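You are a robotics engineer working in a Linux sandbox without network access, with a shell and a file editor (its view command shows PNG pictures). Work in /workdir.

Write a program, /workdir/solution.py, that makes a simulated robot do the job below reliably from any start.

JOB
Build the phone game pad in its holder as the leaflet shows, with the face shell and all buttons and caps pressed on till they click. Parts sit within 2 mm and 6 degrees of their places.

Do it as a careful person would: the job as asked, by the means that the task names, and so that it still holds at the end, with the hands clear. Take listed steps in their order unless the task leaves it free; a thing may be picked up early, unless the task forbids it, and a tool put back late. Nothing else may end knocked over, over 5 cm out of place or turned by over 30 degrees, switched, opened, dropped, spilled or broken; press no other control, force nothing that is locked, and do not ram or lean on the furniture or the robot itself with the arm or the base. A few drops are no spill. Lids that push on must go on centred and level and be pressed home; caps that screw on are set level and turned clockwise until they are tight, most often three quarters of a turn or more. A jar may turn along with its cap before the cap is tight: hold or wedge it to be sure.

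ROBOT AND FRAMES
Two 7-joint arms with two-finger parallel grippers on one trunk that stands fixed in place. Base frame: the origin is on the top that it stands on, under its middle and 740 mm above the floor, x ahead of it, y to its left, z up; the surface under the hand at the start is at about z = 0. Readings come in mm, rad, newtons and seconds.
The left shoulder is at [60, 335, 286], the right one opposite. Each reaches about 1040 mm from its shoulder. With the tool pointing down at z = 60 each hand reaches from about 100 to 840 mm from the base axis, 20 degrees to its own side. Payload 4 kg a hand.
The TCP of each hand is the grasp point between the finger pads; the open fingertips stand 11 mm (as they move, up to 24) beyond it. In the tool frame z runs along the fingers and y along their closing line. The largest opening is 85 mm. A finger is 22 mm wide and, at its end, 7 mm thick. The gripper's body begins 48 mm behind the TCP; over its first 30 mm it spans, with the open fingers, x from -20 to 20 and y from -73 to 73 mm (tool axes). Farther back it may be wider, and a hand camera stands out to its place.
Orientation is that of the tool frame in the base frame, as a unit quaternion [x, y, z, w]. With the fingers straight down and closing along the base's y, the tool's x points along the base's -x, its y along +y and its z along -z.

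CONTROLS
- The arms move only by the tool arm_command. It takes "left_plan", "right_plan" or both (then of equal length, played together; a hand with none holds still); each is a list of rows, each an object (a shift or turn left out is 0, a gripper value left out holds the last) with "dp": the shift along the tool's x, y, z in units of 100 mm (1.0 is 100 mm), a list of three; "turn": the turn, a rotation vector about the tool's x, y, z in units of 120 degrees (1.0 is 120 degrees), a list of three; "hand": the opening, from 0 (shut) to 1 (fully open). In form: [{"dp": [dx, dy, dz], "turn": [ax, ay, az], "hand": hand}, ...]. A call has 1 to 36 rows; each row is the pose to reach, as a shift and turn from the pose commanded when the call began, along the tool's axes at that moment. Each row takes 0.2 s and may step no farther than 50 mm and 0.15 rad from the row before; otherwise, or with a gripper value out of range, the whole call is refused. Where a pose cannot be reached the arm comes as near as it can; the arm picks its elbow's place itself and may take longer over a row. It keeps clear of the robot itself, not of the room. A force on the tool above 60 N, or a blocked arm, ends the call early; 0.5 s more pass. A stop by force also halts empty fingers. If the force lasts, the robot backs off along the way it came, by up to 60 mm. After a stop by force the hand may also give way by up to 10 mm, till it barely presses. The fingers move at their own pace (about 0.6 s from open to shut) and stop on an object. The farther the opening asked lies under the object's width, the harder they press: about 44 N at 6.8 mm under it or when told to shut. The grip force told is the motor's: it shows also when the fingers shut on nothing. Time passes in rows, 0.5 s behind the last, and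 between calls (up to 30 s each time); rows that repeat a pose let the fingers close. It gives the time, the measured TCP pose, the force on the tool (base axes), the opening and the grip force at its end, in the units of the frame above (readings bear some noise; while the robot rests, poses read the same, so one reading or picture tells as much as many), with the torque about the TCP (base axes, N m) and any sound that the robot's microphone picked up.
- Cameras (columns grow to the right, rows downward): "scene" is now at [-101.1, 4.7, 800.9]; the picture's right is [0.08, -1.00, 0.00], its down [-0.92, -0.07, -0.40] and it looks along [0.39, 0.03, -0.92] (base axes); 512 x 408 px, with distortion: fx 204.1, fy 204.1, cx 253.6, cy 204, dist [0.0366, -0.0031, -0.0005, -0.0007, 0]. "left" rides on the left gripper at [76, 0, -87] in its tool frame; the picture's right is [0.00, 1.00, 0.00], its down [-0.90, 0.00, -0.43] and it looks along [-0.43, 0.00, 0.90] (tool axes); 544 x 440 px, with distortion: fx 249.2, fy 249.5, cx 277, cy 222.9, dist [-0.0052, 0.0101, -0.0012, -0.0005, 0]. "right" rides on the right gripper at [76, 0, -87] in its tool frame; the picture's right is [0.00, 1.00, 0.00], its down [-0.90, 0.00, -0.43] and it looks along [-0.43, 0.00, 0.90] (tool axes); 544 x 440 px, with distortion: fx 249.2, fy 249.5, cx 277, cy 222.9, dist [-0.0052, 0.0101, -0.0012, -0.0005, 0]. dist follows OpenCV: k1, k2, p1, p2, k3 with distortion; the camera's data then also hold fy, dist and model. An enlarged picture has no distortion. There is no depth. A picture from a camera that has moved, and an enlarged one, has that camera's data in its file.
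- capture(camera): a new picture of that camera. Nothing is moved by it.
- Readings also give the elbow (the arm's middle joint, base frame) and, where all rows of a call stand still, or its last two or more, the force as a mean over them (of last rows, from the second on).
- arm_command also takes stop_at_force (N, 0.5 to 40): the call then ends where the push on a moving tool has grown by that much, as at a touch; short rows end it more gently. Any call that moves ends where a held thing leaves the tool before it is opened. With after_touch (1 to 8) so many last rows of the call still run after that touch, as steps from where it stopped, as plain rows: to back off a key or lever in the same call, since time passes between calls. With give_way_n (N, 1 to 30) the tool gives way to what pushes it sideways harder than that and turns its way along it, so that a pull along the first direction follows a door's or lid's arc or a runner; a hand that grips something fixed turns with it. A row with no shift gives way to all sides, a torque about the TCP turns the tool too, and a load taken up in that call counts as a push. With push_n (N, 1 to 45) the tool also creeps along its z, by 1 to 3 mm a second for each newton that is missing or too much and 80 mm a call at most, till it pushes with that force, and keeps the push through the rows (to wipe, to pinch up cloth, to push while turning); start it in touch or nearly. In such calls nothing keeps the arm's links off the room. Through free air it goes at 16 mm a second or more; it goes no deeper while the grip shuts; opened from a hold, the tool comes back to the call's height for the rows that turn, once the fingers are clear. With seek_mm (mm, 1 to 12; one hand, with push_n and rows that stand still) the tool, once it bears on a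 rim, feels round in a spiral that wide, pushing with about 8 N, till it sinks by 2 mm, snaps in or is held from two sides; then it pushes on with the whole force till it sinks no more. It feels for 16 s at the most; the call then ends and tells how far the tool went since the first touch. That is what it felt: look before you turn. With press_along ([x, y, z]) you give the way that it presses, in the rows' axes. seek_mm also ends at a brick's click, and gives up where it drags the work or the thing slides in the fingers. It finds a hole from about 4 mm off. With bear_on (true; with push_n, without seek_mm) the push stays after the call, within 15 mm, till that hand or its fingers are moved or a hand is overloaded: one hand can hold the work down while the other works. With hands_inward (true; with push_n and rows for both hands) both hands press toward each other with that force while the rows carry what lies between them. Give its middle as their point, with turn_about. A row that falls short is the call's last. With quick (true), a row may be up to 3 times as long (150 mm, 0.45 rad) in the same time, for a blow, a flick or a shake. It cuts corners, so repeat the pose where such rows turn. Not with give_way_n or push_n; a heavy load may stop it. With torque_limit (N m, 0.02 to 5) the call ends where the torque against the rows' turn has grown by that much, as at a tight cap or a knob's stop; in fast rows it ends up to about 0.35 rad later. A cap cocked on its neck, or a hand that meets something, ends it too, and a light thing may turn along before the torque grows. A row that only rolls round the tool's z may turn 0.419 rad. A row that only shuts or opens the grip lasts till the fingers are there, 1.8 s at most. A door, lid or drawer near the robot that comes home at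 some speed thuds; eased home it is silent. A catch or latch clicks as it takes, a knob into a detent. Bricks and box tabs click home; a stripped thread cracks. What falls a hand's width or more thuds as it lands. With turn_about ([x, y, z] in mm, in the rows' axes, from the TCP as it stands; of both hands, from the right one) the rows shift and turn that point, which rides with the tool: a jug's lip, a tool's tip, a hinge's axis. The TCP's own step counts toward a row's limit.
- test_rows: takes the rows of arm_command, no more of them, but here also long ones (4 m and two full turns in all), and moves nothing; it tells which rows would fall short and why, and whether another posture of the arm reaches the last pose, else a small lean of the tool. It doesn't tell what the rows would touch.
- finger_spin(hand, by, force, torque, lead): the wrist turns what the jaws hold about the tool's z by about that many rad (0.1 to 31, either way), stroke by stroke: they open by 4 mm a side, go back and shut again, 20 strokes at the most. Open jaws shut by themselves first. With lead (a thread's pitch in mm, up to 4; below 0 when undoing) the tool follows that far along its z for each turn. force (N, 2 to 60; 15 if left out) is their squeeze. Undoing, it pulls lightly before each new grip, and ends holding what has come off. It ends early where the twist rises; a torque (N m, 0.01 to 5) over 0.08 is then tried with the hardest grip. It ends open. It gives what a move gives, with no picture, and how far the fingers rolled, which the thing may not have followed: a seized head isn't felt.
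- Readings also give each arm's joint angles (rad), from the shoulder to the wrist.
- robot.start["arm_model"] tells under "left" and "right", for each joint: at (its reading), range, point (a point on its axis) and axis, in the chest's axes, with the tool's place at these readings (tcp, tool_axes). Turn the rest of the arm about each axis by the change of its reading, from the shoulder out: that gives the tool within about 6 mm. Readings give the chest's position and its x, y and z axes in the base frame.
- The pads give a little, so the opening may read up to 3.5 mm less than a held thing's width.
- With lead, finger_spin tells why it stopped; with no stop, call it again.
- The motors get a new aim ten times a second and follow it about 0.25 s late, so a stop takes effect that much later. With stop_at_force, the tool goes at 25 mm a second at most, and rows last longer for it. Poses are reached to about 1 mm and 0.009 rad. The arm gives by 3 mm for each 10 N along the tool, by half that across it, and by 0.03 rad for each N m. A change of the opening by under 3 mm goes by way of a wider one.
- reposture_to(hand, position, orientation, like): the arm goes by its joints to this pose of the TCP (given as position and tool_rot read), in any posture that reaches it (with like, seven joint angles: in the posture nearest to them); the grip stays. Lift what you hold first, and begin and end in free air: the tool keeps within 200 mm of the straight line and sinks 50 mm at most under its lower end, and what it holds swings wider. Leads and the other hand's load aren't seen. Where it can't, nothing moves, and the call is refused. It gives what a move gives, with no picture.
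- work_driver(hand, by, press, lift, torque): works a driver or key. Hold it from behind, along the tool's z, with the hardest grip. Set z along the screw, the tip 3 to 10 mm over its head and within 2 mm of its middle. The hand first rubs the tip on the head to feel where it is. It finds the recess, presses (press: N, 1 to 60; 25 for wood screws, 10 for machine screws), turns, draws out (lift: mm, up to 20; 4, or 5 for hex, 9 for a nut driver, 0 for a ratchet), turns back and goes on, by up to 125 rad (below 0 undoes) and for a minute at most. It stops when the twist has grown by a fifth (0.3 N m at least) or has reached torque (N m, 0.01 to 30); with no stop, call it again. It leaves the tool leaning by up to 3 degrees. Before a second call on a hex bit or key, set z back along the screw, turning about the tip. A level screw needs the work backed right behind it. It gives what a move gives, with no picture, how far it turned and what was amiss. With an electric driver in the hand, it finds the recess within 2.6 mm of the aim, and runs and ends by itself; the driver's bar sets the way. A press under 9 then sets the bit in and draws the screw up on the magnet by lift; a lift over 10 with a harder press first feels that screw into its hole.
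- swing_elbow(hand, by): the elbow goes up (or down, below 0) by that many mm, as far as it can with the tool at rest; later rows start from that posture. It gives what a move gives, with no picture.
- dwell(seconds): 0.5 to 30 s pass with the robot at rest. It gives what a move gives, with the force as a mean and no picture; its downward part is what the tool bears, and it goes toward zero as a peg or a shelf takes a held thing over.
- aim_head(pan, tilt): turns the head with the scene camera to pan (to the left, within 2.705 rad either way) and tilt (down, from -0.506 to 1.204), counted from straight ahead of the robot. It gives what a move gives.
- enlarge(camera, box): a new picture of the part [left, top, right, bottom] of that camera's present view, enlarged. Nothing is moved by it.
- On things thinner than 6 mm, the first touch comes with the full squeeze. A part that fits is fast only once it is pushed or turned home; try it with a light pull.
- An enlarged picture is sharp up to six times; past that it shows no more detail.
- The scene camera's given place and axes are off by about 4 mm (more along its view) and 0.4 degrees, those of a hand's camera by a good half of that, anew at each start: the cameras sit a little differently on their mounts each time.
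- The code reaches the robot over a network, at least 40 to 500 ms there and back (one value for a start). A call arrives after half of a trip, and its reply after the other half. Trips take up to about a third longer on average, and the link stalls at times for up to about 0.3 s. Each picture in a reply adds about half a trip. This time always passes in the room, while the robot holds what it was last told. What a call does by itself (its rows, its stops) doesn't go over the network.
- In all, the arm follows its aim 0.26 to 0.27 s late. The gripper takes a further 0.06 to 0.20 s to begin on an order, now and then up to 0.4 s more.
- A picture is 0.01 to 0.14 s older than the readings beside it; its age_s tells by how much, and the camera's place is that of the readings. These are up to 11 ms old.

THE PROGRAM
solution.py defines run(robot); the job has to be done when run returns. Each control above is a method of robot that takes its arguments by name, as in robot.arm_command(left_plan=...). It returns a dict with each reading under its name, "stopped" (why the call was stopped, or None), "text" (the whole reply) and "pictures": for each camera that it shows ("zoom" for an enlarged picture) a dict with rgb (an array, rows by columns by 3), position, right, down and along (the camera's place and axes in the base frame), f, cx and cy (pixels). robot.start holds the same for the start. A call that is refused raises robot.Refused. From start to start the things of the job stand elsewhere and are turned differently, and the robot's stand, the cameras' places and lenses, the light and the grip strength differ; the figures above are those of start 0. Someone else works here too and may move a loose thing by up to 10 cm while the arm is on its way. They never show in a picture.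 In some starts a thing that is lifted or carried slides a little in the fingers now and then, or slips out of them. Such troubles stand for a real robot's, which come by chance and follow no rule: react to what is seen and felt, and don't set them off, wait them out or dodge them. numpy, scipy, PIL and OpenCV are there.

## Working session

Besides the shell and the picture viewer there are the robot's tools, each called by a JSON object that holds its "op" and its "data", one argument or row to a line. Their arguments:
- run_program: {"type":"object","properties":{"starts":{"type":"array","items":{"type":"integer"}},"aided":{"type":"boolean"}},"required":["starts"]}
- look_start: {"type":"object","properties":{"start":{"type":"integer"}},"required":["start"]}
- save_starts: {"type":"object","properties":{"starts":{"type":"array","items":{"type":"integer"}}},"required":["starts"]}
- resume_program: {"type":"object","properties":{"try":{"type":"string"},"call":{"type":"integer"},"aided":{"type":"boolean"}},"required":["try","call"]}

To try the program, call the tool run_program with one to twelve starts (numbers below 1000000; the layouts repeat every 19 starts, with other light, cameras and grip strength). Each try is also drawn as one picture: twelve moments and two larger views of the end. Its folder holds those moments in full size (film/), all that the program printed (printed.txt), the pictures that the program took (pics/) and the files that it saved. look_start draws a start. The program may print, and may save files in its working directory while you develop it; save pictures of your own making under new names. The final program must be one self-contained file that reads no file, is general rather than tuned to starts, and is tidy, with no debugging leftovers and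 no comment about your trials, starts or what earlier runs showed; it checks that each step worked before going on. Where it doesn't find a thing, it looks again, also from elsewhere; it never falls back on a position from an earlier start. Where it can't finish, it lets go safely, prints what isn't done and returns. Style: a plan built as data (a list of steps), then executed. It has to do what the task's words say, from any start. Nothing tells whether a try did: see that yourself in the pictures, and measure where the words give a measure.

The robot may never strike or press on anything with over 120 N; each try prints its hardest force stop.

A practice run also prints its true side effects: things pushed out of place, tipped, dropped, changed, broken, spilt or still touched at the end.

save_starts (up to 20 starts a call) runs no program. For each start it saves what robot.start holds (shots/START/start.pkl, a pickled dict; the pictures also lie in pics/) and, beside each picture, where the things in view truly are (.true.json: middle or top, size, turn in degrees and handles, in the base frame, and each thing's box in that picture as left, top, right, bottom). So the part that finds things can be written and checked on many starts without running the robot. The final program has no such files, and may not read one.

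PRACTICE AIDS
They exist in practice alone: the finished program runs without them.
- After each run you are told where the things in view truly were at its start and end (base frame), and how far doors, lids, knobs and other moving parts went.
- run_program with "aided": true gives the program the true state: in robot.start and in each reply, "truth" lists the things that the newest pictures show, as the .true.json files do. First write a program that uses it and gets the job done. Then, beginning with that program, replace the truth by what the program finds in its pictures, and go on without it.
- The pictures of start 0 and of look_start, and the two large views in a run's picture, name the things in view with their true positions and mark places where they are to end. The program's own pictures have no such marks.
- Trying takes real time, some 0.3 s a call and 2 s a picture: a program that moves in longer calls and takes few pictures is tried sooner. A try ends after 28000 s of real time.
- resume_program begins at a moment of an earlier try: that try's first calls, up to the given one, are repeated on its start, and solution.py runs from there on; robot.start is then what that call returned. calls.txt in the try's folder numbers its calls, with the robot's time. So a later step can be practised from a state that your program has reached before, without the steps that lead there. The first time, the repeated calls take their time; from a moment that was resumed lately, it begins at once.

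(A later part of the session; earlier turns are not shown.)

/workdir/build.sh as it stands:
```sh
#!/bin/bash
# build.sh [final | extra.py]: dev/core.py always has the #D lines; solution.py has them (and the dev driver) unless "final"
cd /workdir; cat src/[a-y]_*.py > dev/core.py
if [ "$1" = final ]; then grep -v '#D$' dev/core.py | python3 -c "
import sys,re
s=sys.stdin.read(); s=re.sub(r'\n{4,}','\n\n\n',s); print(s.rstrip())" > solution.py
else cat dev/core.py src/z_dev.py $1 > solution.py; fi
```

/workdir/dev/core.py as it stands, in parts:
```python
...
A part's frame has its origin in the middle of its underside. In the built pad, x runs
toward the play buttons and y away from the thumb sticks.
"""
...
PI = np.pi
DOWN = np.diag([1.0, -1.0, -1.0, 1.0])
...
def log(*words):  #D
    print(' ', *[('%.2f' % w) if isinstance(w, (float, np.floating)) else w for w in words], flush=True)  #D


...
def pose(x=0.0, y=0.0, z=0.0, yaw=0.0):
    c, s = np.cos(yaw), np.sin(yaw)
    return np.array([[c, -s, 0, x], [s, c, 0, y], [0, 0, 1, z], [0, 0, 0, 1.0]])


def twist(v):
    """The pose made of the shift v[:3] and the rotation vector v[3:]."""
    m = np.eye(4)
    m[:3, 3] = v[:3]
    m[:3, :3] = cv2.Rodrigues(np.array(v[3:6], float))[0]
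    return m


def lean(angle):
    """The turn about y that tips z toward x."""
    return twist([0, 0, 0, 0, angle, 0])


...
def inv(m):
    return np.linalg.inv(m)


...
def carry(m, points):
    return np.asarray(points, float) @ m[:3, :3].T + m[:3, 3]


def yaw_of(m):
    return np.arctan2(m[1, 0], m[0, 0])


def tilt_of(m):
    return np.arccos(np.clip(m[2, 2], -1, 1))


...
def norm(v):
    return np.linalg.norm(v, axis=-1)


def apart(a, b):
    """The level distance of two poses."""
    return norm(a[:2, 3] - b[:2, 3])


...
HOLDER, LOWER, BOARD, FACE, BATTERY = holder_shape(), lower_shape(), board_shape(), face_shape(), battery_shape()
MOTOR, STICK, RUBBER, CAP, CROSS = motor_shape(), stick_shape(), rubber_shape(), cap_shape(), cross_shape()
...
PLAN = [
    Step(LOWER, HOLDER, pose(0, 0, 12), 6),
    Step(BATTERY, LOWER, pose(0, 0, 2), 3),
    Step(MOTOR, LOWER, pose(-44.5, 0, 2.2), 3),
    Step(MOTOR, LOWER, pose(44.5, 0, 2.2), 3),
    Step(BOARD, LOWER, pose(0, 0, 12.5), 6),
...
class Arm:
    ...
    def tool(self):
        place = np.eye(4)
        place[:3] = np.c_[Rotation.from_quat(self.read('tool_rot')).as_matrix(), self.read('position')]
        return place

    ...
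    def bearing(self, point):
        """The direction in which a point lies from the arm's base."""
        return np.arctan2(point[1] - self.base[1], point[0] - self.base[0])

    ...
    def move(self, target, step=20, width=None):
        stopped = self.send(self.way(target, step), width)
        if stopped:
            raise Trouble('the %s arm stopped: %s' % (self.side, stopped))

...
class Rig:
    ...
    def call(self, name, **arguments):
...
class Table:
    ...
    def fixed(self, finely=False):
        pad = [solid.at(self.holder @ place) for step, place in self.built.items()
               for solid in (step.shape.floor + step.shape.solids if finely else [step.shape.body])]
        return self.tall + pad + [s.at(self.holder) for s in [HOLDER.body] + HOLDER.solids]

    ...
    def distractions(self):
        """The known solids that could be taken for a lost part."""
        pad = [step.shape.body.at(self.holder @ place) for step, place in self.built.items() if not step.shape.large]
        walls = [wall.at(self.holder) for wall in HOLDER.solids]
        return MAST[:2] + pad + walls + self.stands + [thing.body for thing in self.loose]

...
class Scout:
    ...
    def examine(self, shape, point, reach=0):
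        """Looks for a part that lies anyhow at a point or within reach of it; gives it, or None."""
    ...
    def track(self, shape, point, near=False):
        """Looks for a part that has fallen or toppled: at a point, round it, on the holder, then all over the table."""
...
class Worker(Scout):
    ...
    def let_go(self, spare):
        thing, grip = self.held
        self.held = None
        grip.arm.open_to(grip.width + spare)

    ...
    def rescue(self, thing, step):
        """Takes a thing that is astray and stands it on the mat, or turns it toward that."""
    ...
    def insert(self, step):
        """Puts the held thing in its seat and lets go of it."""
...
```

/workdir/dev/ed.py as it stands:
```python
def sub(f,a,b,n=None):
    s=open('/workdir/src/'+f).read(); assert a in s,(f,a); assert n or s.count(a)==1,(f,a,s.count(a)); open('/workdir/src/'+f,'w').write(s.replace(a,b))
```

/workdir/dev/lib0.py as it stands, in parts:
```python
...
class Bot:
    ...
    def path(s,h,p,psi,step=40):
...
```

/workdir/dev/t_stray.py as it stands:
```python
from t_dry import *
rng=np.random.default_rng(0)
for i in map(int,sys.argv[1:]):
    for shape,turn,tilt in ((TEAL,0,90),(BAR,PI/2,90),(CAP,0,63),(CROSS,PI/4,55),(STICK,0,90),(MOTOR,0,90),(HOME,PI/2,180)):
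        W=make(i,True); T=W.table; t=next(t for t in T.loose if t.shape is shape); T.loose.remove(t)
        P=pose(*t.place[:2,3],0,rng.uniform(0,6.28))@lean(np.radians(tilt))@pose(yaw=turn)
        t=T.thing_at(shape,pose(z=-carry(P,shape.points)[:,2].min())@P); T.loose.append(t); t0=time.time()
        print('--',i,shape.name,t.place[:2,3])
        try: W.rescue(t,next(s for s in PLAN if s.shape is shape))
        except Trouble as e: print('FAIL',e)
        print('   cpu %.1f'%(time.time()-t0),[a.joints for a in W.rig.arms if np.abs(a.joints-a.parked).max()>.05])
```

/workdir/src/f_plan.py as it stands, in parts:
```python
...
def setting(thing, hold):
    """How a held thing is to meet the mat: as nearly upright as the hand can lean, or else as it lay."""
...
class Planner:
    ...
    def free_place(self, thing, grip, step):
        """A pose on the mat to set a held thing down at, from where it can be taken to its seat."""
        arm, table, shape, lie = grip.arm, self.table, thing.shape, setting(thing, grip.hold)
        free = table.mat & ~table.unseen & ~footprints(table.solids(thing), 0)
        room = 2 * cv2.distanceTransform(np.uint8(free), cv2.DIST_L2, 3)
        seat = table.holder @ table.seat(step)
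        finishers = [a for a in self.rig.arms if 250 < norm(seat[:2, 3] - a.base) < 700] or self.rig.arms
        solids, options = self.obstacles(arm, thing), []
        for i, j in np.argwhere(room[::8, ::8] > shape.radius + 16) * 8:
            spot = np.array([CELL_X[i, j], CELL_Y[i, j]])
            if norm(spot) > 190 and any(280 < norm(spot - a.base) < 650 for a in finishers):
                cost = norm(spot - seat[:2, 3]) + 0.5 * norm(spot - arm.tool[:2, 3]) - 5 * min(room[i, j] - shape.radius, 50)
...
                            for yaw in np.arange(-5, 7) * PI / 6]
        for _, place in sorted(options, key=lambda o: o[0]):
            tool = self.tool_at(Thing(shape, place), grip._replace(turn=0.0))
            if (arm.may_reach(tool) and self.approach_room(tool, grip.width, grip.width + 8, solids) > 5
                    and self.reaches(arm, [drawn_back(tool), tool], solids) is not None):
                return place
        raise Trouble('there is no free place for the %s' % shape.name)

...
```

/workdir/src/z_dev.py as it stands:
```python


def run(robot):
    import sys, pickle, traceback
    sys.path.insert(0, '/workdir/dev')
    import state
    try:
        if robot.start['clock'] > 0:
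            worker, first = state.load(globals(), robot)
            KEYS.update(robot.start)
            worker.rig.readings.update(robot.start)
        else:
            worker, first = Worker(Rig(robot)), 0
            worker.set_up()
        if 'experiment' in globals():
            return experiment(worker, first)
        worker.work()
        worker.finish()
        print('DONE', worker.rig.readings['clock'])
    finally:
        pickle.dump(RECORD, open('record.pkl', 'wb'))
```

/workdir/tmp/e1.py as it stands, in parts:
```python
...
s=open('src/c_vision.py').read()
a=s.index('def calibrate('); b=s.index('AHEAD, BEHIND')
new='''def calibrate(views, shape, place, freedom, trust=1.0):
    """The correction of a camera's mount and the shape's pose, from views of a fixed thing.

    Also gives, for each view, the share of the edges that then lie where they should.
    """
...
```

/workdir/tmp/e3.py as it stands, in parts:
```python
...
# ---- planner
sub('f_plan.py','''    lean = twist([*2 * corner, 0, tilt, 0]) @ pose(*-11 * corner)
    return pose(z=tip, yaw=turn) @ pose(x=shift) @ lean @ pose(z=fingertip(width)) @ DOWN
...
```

```bash
cd /workdir && cat > tmp/e5.py <<'EOF'
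import sys; sys.path.insert(0,'dev')
from ed import sub
sub('f_plan.py','''                options += [(cost + 40 * abs(yaw), pose(*spot, 0, yaw_of(arm.tool) - yaw_of(lie @ grip.hold) + yaw) @ lie)
                            for yaw in np.arange(-5, 7) * PI / 6]
''','''                best = arm.bearing(spot) if thing.astray else yaw_of(arm.tool)
                options += [(cost + (40 + 110 * thing.astray) * abs(yaw), pose(*spot, 0, best + yaw) @ lie)
                            for yaw in np.arange(-5, 7) * PI / 6]
''')
sub('f_plan.py','''        arm, table, shape, lie = grip.arm, self.table, thing.shape, setting(thing, grip.hold)
''','''        arm, table, shape, lie = grip.arm, self.table, thing.shape, setting(thing, grip.hold)
        lie = pose(yaw=-yaw_of(lie @ grip.hold)) @ lie
''')
EOF
python3 tmp/e5.py && ./build.sh && timeout 500 python3 dev/t_stray.py 0 2>&1 | cut -c1-200 | grep -E "cpu|FAIL"; cat > tmp/exp_tip.py <<'EOF'


def tap(w, cases):
    """records every examination with the truth"""
    orig = w.views_round
    def views_round(shape, point, reach):
        views = orig(shape, point, reach)
        arm = [a for a in w.rig.arms if np.abs(a.joints - a.parked).max() > 0.05][0]
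        tr = w.rig.call('capture', camera=arm.side).get('truth', [])
        name = 'play button' if shape in (TEAL, PURPLE, YELLOW, PINK) else shape.name
        c = sorted([t for t in tr if name.split()[0] in t['name']], key=lambda t: norm(np.array(t['centre']) - point))
        c = [(t['name'], t['centre'], t.get('yaw'), t.get('tilt')) for t in c[:2]]
        log('truth', c[:1])
        pack = lambda ss: [dict(vars(s)) for s in ss]
        cases.append(dict(shape=shape.name, point=point, reach=reach, mat=arm.mat, truth=c, fixed=pack(w.table.fixed(True)), dis=pack(w.table.distractions()),
                          views=[dict(rgb=v.rgb, camera=v.camera, f=v.f, centre=v.centre, blockers=pack(v.blockers)) for v in views]))
        return views
    w.views_round = views_round


def experiment(w, first):
    import pickle, traceback
    cases, table = [], w.table
    tap(w, cases)
    steps = {s.shape: s for s in PLAN}
    sets = [(TEAL, CAP, MOTOR), (BAR, CROSS, STICK), (HOME, STICK, YELLOW), (MOTOR, PINK, CROSS), (PURPLE, BAR, CAP), (HOME, BATTERY, BAR)]
    import os
    n = int(os.getcwd().split('start')[-1]) if 'start' in os.getcwd() else 0
    for k, shape in enumerate(sets[n % 6]):
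        try:
            print('=====', shape.name)
            thing = min((t for t in table.loose if t.shape is shape), key=lambda t: apart(t.place, table.holder))
            table.loose.remove(thing)
            thing = w.examine(shape, carry(thing.place, shape.middle)) or thing
            table.loose.append(thing)
            for fake in range(1 + (k + n) % 2):
                m = pose(*shape.middle)
                if fake == 0:
                    thing.place = thing.place @ m @ (DOWN if shape is not MOTOR else lean(PI)) @ inv(m)
                else:
                    c = carry(thing.place, shape.middle); up = thing.place[:3, 2]
                    axis = np.cross(up, [0, 0, 1]); axis /= norm(axis)
                    thing.place = pose(*c) @ twist([0, 0, 0, *axis * -2 * (PI / 2 - tilt_of(thing.place))]) @ twist([0, 0, 0, 0, 0, PI]) @ pose(*-c) @ thing.place
                thing.astray = True
                print('-- tip')
                w.rescue(thing, steps[shape])
                thing = table.loose.pop()
                w.track(shape, carry(thing.place, shape.middle), near=True)
                thing = table.loose[-1]
                if not thing.astray:
                    break
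            for _ in range(3):
                if not thing.astray:
                    break
                print('-- right')
                w.rescue(thing, steps[shape])
                thing = table.loose.pop()
                w.track(shape, carry(thing.place, shape.middle), near=True)
                thing = table.loose[-1]
        except Exception as e:
            print('ERR', repr(e), traceback.format_exc()[-400:])
            if w.held:
                w.let_go(10)
            for arm in w.rig.arms:
                if arm.tool[2, 3] < 95:
                    arm.move(pose(z=95 - arm.tool[2, 3]) @ arm.tool, 8)
    pickle.dump(cases, open('cases.pkl', 'wb'))
    print('.\n' * 40)
EOF
./build.sh tmp/exp_tip.py
```

```text
   cpu 7.5 [array([ 0.99,  1.17,  0.  ,  2.35,  0.  , -1.62,  0.  ])]
   cpu 2.6 [array([-0.23,  1.19,  0.  ,  2.4 , -1.97,  1.39, -2.7 ])]
   cpu 1.8 [array([ 0.83,  0.74, -0.  ,  2.24,  0.  , -0.64, -0.  ])]
   cpu 1.8 [array([ 0.83,  0.78, -0.  ,  2.27,  0.  , -0.78, -0.  ])]
   cpu 6.9 [array([ 0.91,  1.11,  0.  ,  2.19,  0.  , -1.39,  0.  ])]
   cpu 2.6 [array([-0.33,  1.2 ,  0.  ,  2.47, -1.93,  1.4 , -2.62])]
   cpu 2.5 [array([-0.25,  1.26,  0.  ,  2.5 , -1.86,  1.37, -2.51])]
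```

```bash
cd /workdir; ls; wc -l src/*.py; cat build.sh
```

```text
build.sh
data
dev
mont.py
pics
runs
shots
solution.py
src
start0
states
tmp
  196 src/a_head.py
  201 src/b_parts.py
  342 src/c_vision.py
  246 src/d_robot.py
  145 src/e_table.py
  270 src/f_plan.py
  521 src/g_work.py
   21 src/z_dev.py
 1942 total
#!/bin/bash
# build.sh [final | extra.py]: dev/core.py always has the #D lines; solution.py has them (and the dev driver) unless "final"
cd /workdir; cat src/[a-y]_*.py > dev/core.py
if [ "$1" = final ]; then grep -v '#D$' dev/core.py | python3 -c "
import sys,re
s=sys.stdin.read(); s=re.sub(r'\n{4,}','\n\n\n',s); print(s.rstrip())" > solution.py
else cat dev/core.py src/z_dev.py $1 > solution.py; fi
```

```bash
cd /workdir; cat src/a_head.py src/b_parts.py | cut -c1-200
```

```text
"""Builds the phone game pad in its holder, step by step as the leaflet shows.

Lengths are in mm and angles in rad; poses are 4 x 4 matrices in the base frame.
A part's frame has its origin in the middle of its underside. In the built pad, x runs
toward the play buttons and y away from the thumb sticks.
"""
import re
from collections import Counter, namedtuple
from copy import copy
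from dataclasses import dataclass, field
from functools import lru_cache
from itertools import product

import cv2
import numpy as np
from scipy import ndimage, optimize
from scipy.spatial.transform import Rotation

PI = np.pi
DOWN = np.diag([1.0, -1.0, -1.0, 1.0])
np.set_printoptions(suppress=True, precision=2, linewidth=160)  #D
RECORD = []  #D


def log(*words):  #D
    print(' ', *[('%.2f' % w) if isinstance(w, (float, np.floating)) else w for w in words], flush=True)  #D


class Trouble(Exception):
    """Something did not go as it should."""


class Refusal(Trouble):
    """A move or call is not possible; nothing has moved."""


class Slip(Trouble):
    """The held thing has left the fingers."""


# ---------------------------------------------------------------- geometry

def pose(x=0.0, y=0.0, z=0.0, yaw=0.0):
    c, s = np.cos(yaw), np.sin(yaw)
    return np.array([[c, -s, 0, x], [s, c, 0, y], [0, 0, 1, z], [0, 0, 0, 1.0]])


def twist(v):
    """The pose made of the shift v[:3] and the rotation vector v[3:]."""
    m = np.eye(4)
    m[:3, 3] = v[:3]
    m[:3, :3] = cv2.Rodrigues(np.array(v[3:6], float))[0]
    return m


def lean(angle):
    """The turn about y that tips z toward x."""
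    return twist([0, 0, 0, 0, angle, 0])


def untwist(m):
    return np.r_[m[:3, 3], Rotation.from_matrix(m[:3, :3]).as_rotvec()]


def inv(m):
    return np.linalg.inv(m)


def between(a, b, share):
    return a @ twist(share * untwist(inv(a) @ b))


def carry(m, points):
    return np.asarray(points, float) @ m[:3, :3].T + m[:3, 3]


def yaw_of(m):
    return np.arctan2(m[1, 0], m[0, 0])


def tilt_of(m):
    return np.arccos(np.clip(m[2, 2], -1, 1))


def wrap(angle, period=2 * PI):
    return (angle + period / 2) % period - period / 2


def norm(v):
    return np.linalg.norm(v, axis=-1)


def apart(a, b):
    """The level distance of two poses."""
    return norm(a[:2, 3] - b[:2, 3])


def rounded(length, width, radius=0.0, x=0.0, y=0.0):
    """The outline of a rectangle with round corners, anticlockwise."""
    points = []
    for k, (sx, sy) in enumerate(((1, 1), (-1, 1), (-1, -1), (1, -1))):
        for a in np.linspace(0, PI / 2, 7 if radius > 1.5 else 2) + k * PI / 2:
            points.append((x + sx * (length / 2 - radius) + radius * np.cos(a),
                           y + sy * (width / 2 - radius) + radius * np.sin(a)))
    points = np.array(points)
    return points[norm(points - np.roll(points, 1, 0)) > 1e-6]


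def circle(radius, x=0.0, y=0.0, corners=24):
    a = np.arange(corners) * 2 * PI / corners
    return np.c_[x + radius * np.cos(a), y + radius * np.sin(a)]


class Prism:
    """A solid over a convex outline, from one height to another."""

    def __init__(self, outline, low, high):
        self.outline, self.low, self.high = outline, low, high
        side = np.roll(outline, -1, 0) - outline
        out = np.c_[side[:, 1], -side[:, 0], np.zeros(len(side))] / norm(side)[:, None]
        self.normals = np.r_[out, [[0, 0, 1], [0, 0, -1]]]
        self.offsets = np.r_[(out[:, :2] * outline).sum(1), high, -low]
        self.corners = np.array([(*p, z) for z in (low, high) for p in outline])
        self.bounds = self.corners.min(0), self.corners.max(0)

    def at(self, place):
        """The same solid, moved to a pose."""
        moved = copy(self)
        moved.normals = self.normals @ place[:3, :3].T
        moved.offsets = self.offsets + moved.normals @ place[:3, 3]
        moved.corners = carry(place, self.corners)
        moved.bounds = moved.corners.min(0), moved.corners.max(0)
        return moved

    def distance(self, points):
        """About how far the points lie outside."""
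        d = points @ self.normals.T - self.offsets
        side, end = d[..., :-2].max(-1), d[..., -2:].max(-1)
        return np.where((side > 0) & (end > 0), np.hypot(side, end), np.maximum(side, end))

    def hides(self, points, eye, margin=-0.3):
        """Whether the solid, grown by the margin, stands between the points and the eye."""
        depth = self.offsets + margin - points @ self.normals.T
        rate = (eye - points) @ self.normals.T
        t = depth / np.where(np.abs(rate) < 1e-9, 1e-9, rate)
        enter = np.where(rate < -1e-9, t, 0).max(1)
        leave = np.where(rate >= -1e-9, t, 1).min(1)
        return enter < leave


def box(x0, x1, y0, y1, z0, z1):
    return Prism(np.array([(x0, y0), (x1, y0), (x1, y1), (x0, y1)], float), z0, z1)


def rod(a, b, radius, beyond=0.0):
    """A round bar from a to b that reaches a little beyond both."""
    a, b = np.array(a, float), np.array(b, float)
    along = (b - a) / norm(b - a)
    side = np.cross(along, np.eye(3)[np.abs(along).argmin()])
    side /= norm(side)
    place = np.eye(4)
    place[:3] = np.c_[side, np.cross(along, side), along, a]
    return Prism(circle(radius * 1.02, corners=12), -beyond, norm(b - a) + beyond).at(place)


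def clearance(points, solids, enough):
    """The least distance of the points from the solids, up to as much as is enough."""
    low, high = points.min(0) - enough, points.max(0) + enough
    near = [s for s in solids if (s.bounds[0] < high).all() and (s.bounds[1] > low).all()]
    return min([enough] + [s.distance(points).min() for s in near])


def rim(outline, z, facing=0, closed=True, gap=1.5):
    """Sample points along an edge, as rows of place (3), direction (3) and facing (1).

    Facing 1 marks an edge that is seen only from outside the outline, -1 only from inside.
    """
    ends = np.r_[outline, outline[:1]] if closed else np.asarray(outline, float)
    way = np.r_[0, np.cumsum(norm(np.diff(ends, axis=0)))]
    count = max(int(way[-1] / gap), 2)
    s = (np.arange(count) + 0.5) * way[-1] / count
    k = np.searchsorted(way, s) - 1
    along = (ends[k + 1] - ends[k]) / (way[k + 1] - way[k])[:, None]
    place = ends[k] + along * (s - way[k])[:, None]
    return np.c_[place, np.full(count, z), along, np.zeros(count), np.full(count, facing)]


def line(x0, y0, x1, y1, z, facing=0, gap=1.5):
    return rim([(x0, y0), (x1, y1)], z, facing, False, gap)


def mirrored(edge):
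    """The edge with its three mirror images about the x and y axes."""
    return np.vstack([edge * [sx, sy, 1, sy, sx, 1, 1] for sx in (1, -1) for sy in (1, -1)])


# ---------------------------------------------------------------- the parts

# A tint is a colour against the mat's, in logarithms: brightness, then red and blue less green.
WHITE, SILVER, GREY = (0.48, 0.10, 0.05), (0.31, 0.09, 0.07), (-0.07, 0.09, 0.11)
SLATE, BLACK, GREEN = (-0.40, 0.10, 0.11), (-0.68, 0.11, 0.08), (-0.27, -0.50, -0.27)
ORANGE, BRASS, RED = (-0.05, 0.63, -0.65), (-0.15, 0.32, -0.75), (-0.65, 1.10, 0.0)
BLUE, GOLD = (0.40, -0.15, 0.15), (0.30, 0.28, -1.25)
NEUTRAL = np.float32([0.10, 0.07])


@dataclass(eq=False)
class Shape:
    """A kind of thing: what it looks like and how the fingers can take it."""
    name: str
    body: Prism                   # a solid that encloses it
    solids: list                  # what stands up from it, hiding edges or barring fingers
    edges: list
    patches: list                 # tints, each with points that have it; the main one first
    period: float = 2 * PI        # the turn that maps it on itself; 0 if it is round
    spans: tuple = ()             # turns of the hand with the width between the fingers; the best first
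    tip: float = 0.0              # the height of the fingertips over its underside in a grip
    rest: float = 0.0             # the height of the stand that it comes on
    even: tuple = ()              # sets of points that look even only if it lies the right way round
    pieces: list = None           # the corners of the convex pieces that make up its silhouette
    floor: list = None            # the solids from which the others stand up

    def __post_init__(self):
        self.edges = np.vstack(self.edges)
        self.height, self.radius = self.body.high, norm(self.body.outline).max()
        self.large = self.radius > 50
        self.pieces = self.pieces or [self.body.corners]
        self.floor = [self.body] if self.floor is None else self.floor
        self.points = np.vstack(self.pieces)
        self.middle = (self.points.min(0) + self.points.max(0)) / 2


def spots(outline, z):
    return np.c_[outline, np.full(len(outline), z)]


def bevelled(length, width, radius, low, high, bevel):
    """The corners of a rounded block whose top edge is bevelled."""
    outline, top = rounded(length, width, radius), rounded(length - 2 * bevel, width - 2 * bevel, max(radius - bevel, 0))
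    return np.vstack([spots(outline, low), spots(outline, high - bevel), spots(top, high)])


def block(name, length, width, radius, height, bevel, tint, tip):
    body = Prism(rounded(length, width, radius), 0, height)
    gap = np.clip(length / 25, 0.5, 1)
    edges = [rim(body.outline, height - 0.4, 0, gap=gap), rim(body.outline, 0.5, 1, gap=gap)]
    return Shape(name, body, [body], edges, [(tint, spots(body.outline[::2] * 0.5, height))],
                 PI if length > width else 0, ((0, width), (PI / 2, length)), tip,
                 pieces=[bevelled(length, width, radius, 0, height, bevel)])


def holder_shape():
    plate = rounded(200, 110, 7)
    walls = [Prism(rounded(45, 4.7, 0, x, y), 12, 17.6) for x in (-52.7, 52.7) for y in (-32.9, 32.9)]
    walls += [Prism(rounded(4.7, 61, 0, x, 0), 12, 17.6) for x in (-72.9, 72.9)]
    edges = [rim(plate, 12, -1, gap=4),
             *[mirrored(line(74, 35.3, 31, 35.3, z, facing)) for z, facing in ((17.6, -1), (12, 1))],
             *[mirrored(line(75.25, 0, 75.25, 34, z, facing)) for z, facing in ((17.6, -1), (12, 1))]]
    patches = [(SLATE, spots(rounded(176, 88, 9), 12)), (ORANGE, mirrored(line(35, 33, 70, 33, 17, gap=8))[:, :3])]
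    return Shape('holder', Prism(plate, 0, 12), walls, edges, patches, PI)


def lower_shape():
    outline = rounded(139.6, 59.6, 19.8)
    posts = [Prism(circle(3, x, y), 2, 12) for x in (-29, 29) for y in (-22, 22)]
    pins = [Prism(circle(2.1, x, -22), 12, 17.5) for x in (-29, 29)]
    edges = [rim(outline, 10.4, -1, gap=2.5), rim(rounded(140, 60, 20), 0.3, 1, gap=2.5),
             rim(rounded(136, 56, 18), 2, -1, gap=2.5),
             mirrored(line(21.4, 0, 21.4, 14, 2, -1)), mirrored(line(22.9, 0, 22.9, 15, 4.4, -1)),
             mirrored(line(21, 14.4, 12, 14.4, 2, -1)), mirrored(line(22, 15.9, 12, 15.9, 4.4, -1)),
             mirrored(line(50, 12.4, 39, 12.4, 2, -1)), mirrored(line(52, 13.9, 37, 13.9, 4.4, -1)),
             np.vstack([rim(p.outline, 12, 0, gap=1) for p in posts])]
    tops = [spots(np.r_[circle(1, x, 22), circle(2, x, 22)], 12) for x in (-29, 29)]
    wall = spots(rounded(138, 58, 19), 8.4)
    floor = [Prism(outline, 0, 2.5)] + [rod(a, b, 2) for a, b in zip(wall, np.roll(wall, 1, 0))]
    return Shape('lower shell', Prism(outline, 0, 12), posts + pins, edges, [(GREY, spots(rounded(116, 16, 8), 2))],
                 spans=((0, 60),), tip=2.5, even=tops, pieces=[Prism(outline, 0, 10.4).corners], floor=floor)


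def board_shape():
    outline = rounded(135, 55, 18)
    switches = [Prism(rounded(13.5, 5.5, 0, x, y), 1.6, 6.6) for x, y in ((-34, 22.5), (0, 14), (34, 22.5))]
    brackets = [Prism(rounded(19.8, 19.8, 0, x, -12), 1.6, 4.2) for x in (-16.3, 16.3)]
    edges = [rim(outline, 1.5, -1, gap=2.5), rim(outline, 0, 1, gap=2.5),
             *[rim(s.outline, 6.6, 0, gap=1) for s in switches],
             *[rim(circle(2.6, x, -22), 1.6, 0, gap=1) for x in (-29, 29)],
             *[rim(circle(2.4, x, -2), 4, 0, gap=1) for x in (-46, 46)]]
    slab = Prism(outline, 0, 1.6)
    return Shape('circuit board', Prism(outline, 0, 6.6), switches + brackets, edges,
                 [(GREEN, spots(rounded(126, 44, 16), 1.6))], spans=((0, 55),), tip=-1.0, rest=11,
                 pieces=[slab.corners], floor=[slab])


def face_shape():
    holes = [rounded(23.2, 7.2, 2.5, -34, 22.4), rounded(23.2, 7.2, 2.5, 34, 22.4), rounded(14.8, 8.8, 4.3, 0, 13.9),
             circle(6, -16.4, -12), circle(6, 16.4, -12), circle(6.4, -45.8, -2)]
    buttons = [(34.4, -2), (46, 9.6), (57.6, -2), (46, -13.6)]
    outline = rounded(140, 60, 20)
    edges = [rim(outline, 16, 0, gap=2.5), *[rim(h, 15.8, 1) for h in holes], *[rim(h, 13.4, -1) for h in holes],
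             *[rim(circle(7.1, *b), 16.4) for b in buttons]]
    patches = [(WHITE, spots([(x, 4) for x in range(-30, 21, 5)] + [(x, -25) for x in range(-45, 46, 15)], 16))]
    return Shape('face shell', Prism(outline, 0, 16.4), [], edges, patches, spans=((0, 60),), tip=5.0)


def battery_shape():
    shape = block('battery', 41.7, 27.7, 2, 8, 0.5, WHITE, 2.8)
    shape.patches.append((GOLD, spots([(-18.3, y) for y in (-8, 0, 8)], 8)))
    shape.period = 2 * PI
    return shape


def motor_shape():
    base, clamp = Prism(rounded(12, 24, 0.8), 0, 2.5), Prism(rounded(12, 8, 0.8, 0, -4), 0, 9.7)
    edges = [rim(base.outline, 0.4, 1, gap=0.7), rim(base.outline, 2.2, -1, gap=0.7), rim(clamp.outline, 9.4, gap=0.7)]
    patches = [(BLACK, spots(rounded(7, 4, 1, 0, -4), 9.7)), (BRASS, spots(rounded(4, 2, 0.5, 0, 8), 8))]
    solids = [base, clamp, rod((0, -11, 5.3), (0, 11.3, 5.3), 4.1)]
    return Shape('rumble motor', Prism(base.outline, 0, 9.7), solids, edges, patches,
                 spans=((PI / 2, 12), (0, 24)), tip=4.5, pieces=[s.corners for s in solids], floor=[])


def stick_shape():
    cube = Prism(rounded(15.7, 15.7, 0.6), 0, 8)
    edges = [rim(cube.outline, 7.8, gap=0.7), rim(cube.outline, 0.4, 1, gap=0.7), rim(circle(5.5), 8, gap=0.7)]
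    patches = [(SILVER, spots(rounded(12.5, 12.5, 0.8), 8)), (ORANGE, spots(circle(3.8, corners=8), 8))]
    solids = [cube, Prism(circle(2), 8, 16)]
    return Shape('stick module', Prism(cube.outline, 0, 16), solids, edges, patches, PI / 2, ((0, 16),), 4.0,
                 pieces=[s.corners for s in solids], floor=[])


def rubber_shape():
    body = Prism(circle(16.5, corners=48), 0, 5)
    edges = [rim(body.outline, 5, gap=1), rim(body.outline, 0, 1, gap=1), rim(circle(2.7), 5, gap=0.7)]
    return Shape('contact rubber', body, [body], edges, [(BLUE, spots(circle(10, corners=8), 5))],
                 0, ((0, 33),), 1.3, rest=11)


def cap_shape():
    disc = Prism(circle(9, corners=48), 7, 14.6)
    edges = [rim(disc.outline, 14.2, -1, gap=0.7), rim(disc.outline, 7, 1, gap=0.7)]
    return Shape('thumb cap', Prism(circle(9), 0, 14.6), [disc], edges, [(BLACK, spots(circle(6, corners=8), 14.6))],
                 0, ((0, 18),), 8.5, pieces=[bevelled(18, 18, 9, 7, 15, 1), Prism(circle(5), 0, 7).corners])


def cross_shape():
    arms = [Prism(rounded(25, 8, 1), 9, 14.6), Prism(rounded(8, 25, 1), 9, 14.6)]
    edges = np.vstack([rim(arm.outline, z, facing, gap=0.7) for arm in arms for z, facing in ((14.35, -1), (9, 1))])
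    return Shape('direction cross', Prism(circle(13), 0, 14.6), arms, [edges[np.abs(edges[:, :2]).max(1) > 4.5]],
                 [(BLACK, spots(circle(9, corners=4), 14.6))], PI / 2, ((0, 25), (PI / 4, 22.5)), 9.8,
                 pieces=[s.corners for s in arms + [Prism(circle(5.7), 0, 9)]], floor=[])


HOLDER, LOWER, BOARD, FACE, BATTERY = holder_shape(), lower_shape(), board_shape(), face_shape(), battery_shape()
MOTOR, STICK, RUBBER, CAP, CROSS = motor_shape(), stick_shape(), rubber_shape(), cap_shape(), cross_shape()
BAR = block('shoulder bar', 22, 6, 2, 12, 0.7, ORANGE, 7.0)
HOME = block('home button', 14, 8, 3.9, 11, 0.8, RED, 6.0)
TEAL = block('teal button', 10, 10, 5, 12, 1, (0.13, -0.85, 0.03), 7.0)
PURPLE = block('purple button', 10, 10, 5, 12, 1, (-0.48, 0.54, 0.80), 7.0)
YELLOW = block('yellow button', 10, 10, 5, 12, 1, GOLD, 7.0)
PINK = block('pink button', 10, 10, 5, 12, 1, (0.0, 0.52, 0.27), 7.0)


# ---------------------------------------------------------------- the plan

@dataclass(eq=False)
class Step:
    shape: Shape
    onto: Shape
    seat: np.ndarray              # in the frame of the part that it goes onto
    depth: float                  # the height over the seat at which it starts to fit in
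    let_go: float = 0.0           # the height over the seat at which the fingers let go of it
    press: float = 0.0            # the force that presses it on, if it has to click


PLAN = [
    Step(LOWER, HOLDER, pose(0, 0, 12), 6),
    Step(BATTERY, LOWER, pose(0, 0, 2), 3),
    Step(MOTOR, LOWER, pose(-44.5, 0, 2.2), 3),
    Step(MOTOR, LOWER, pose(44.5, 0, 2.2), 3),
    Step(BOARD, LOWER, pose(0, 0, 12.5), 6),
    Step(RUBBER, BOARD, pose(-46, -2, 1.6), 3),
    Step(RUBBER, BOARD, pose(46, -2, 1.6), 3),
    Step(STICK, BOARD, pose(-16.3, -12, 1.9), 3),
    Step(STICK, BOARD, pose(16.3, -12, 1.9), 3),
    Step(FACE, LOWER, pose(0, 0, 10.8), 11, 0.0, 15),
    Step(HOME, FACE, pose(0, 13.9, 9.4), 7, 3.0, 8),
    Step(BAR, FACE, pose(-34, 22.4, 8.8), 7.5, 2.8, 8),
    Step(BAR, FACE, pose(34, 22.4, 8.8), 7.5, 2.8, 8),
    Step(PURPLE, FACE, pose(46, 9.6, 9.3), 7, 2.3, 8),
    Step(TEAL, FACE, pose(34.4, -2, 9.3), 7, 2.3, 8),
    Step(PINK, FACE, pose(46, -13.6, 9.3), 7, 2.3, 8),
    Step(YELLOW, FACE, pose(57.6, -2, 9.3), 7, 2.3, 8),
    Step(CROSS, FACE, pose(-45.8, -2, 9.3), 7, 0.0, 8),
    Step(CAP, FACE, pose(-16.35, -12, 13.0), 7, 0.0, 8),
    Step(CAP, FACE, pose(16.35, -12, 13.0), 7, 0.0, 8),
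]
```

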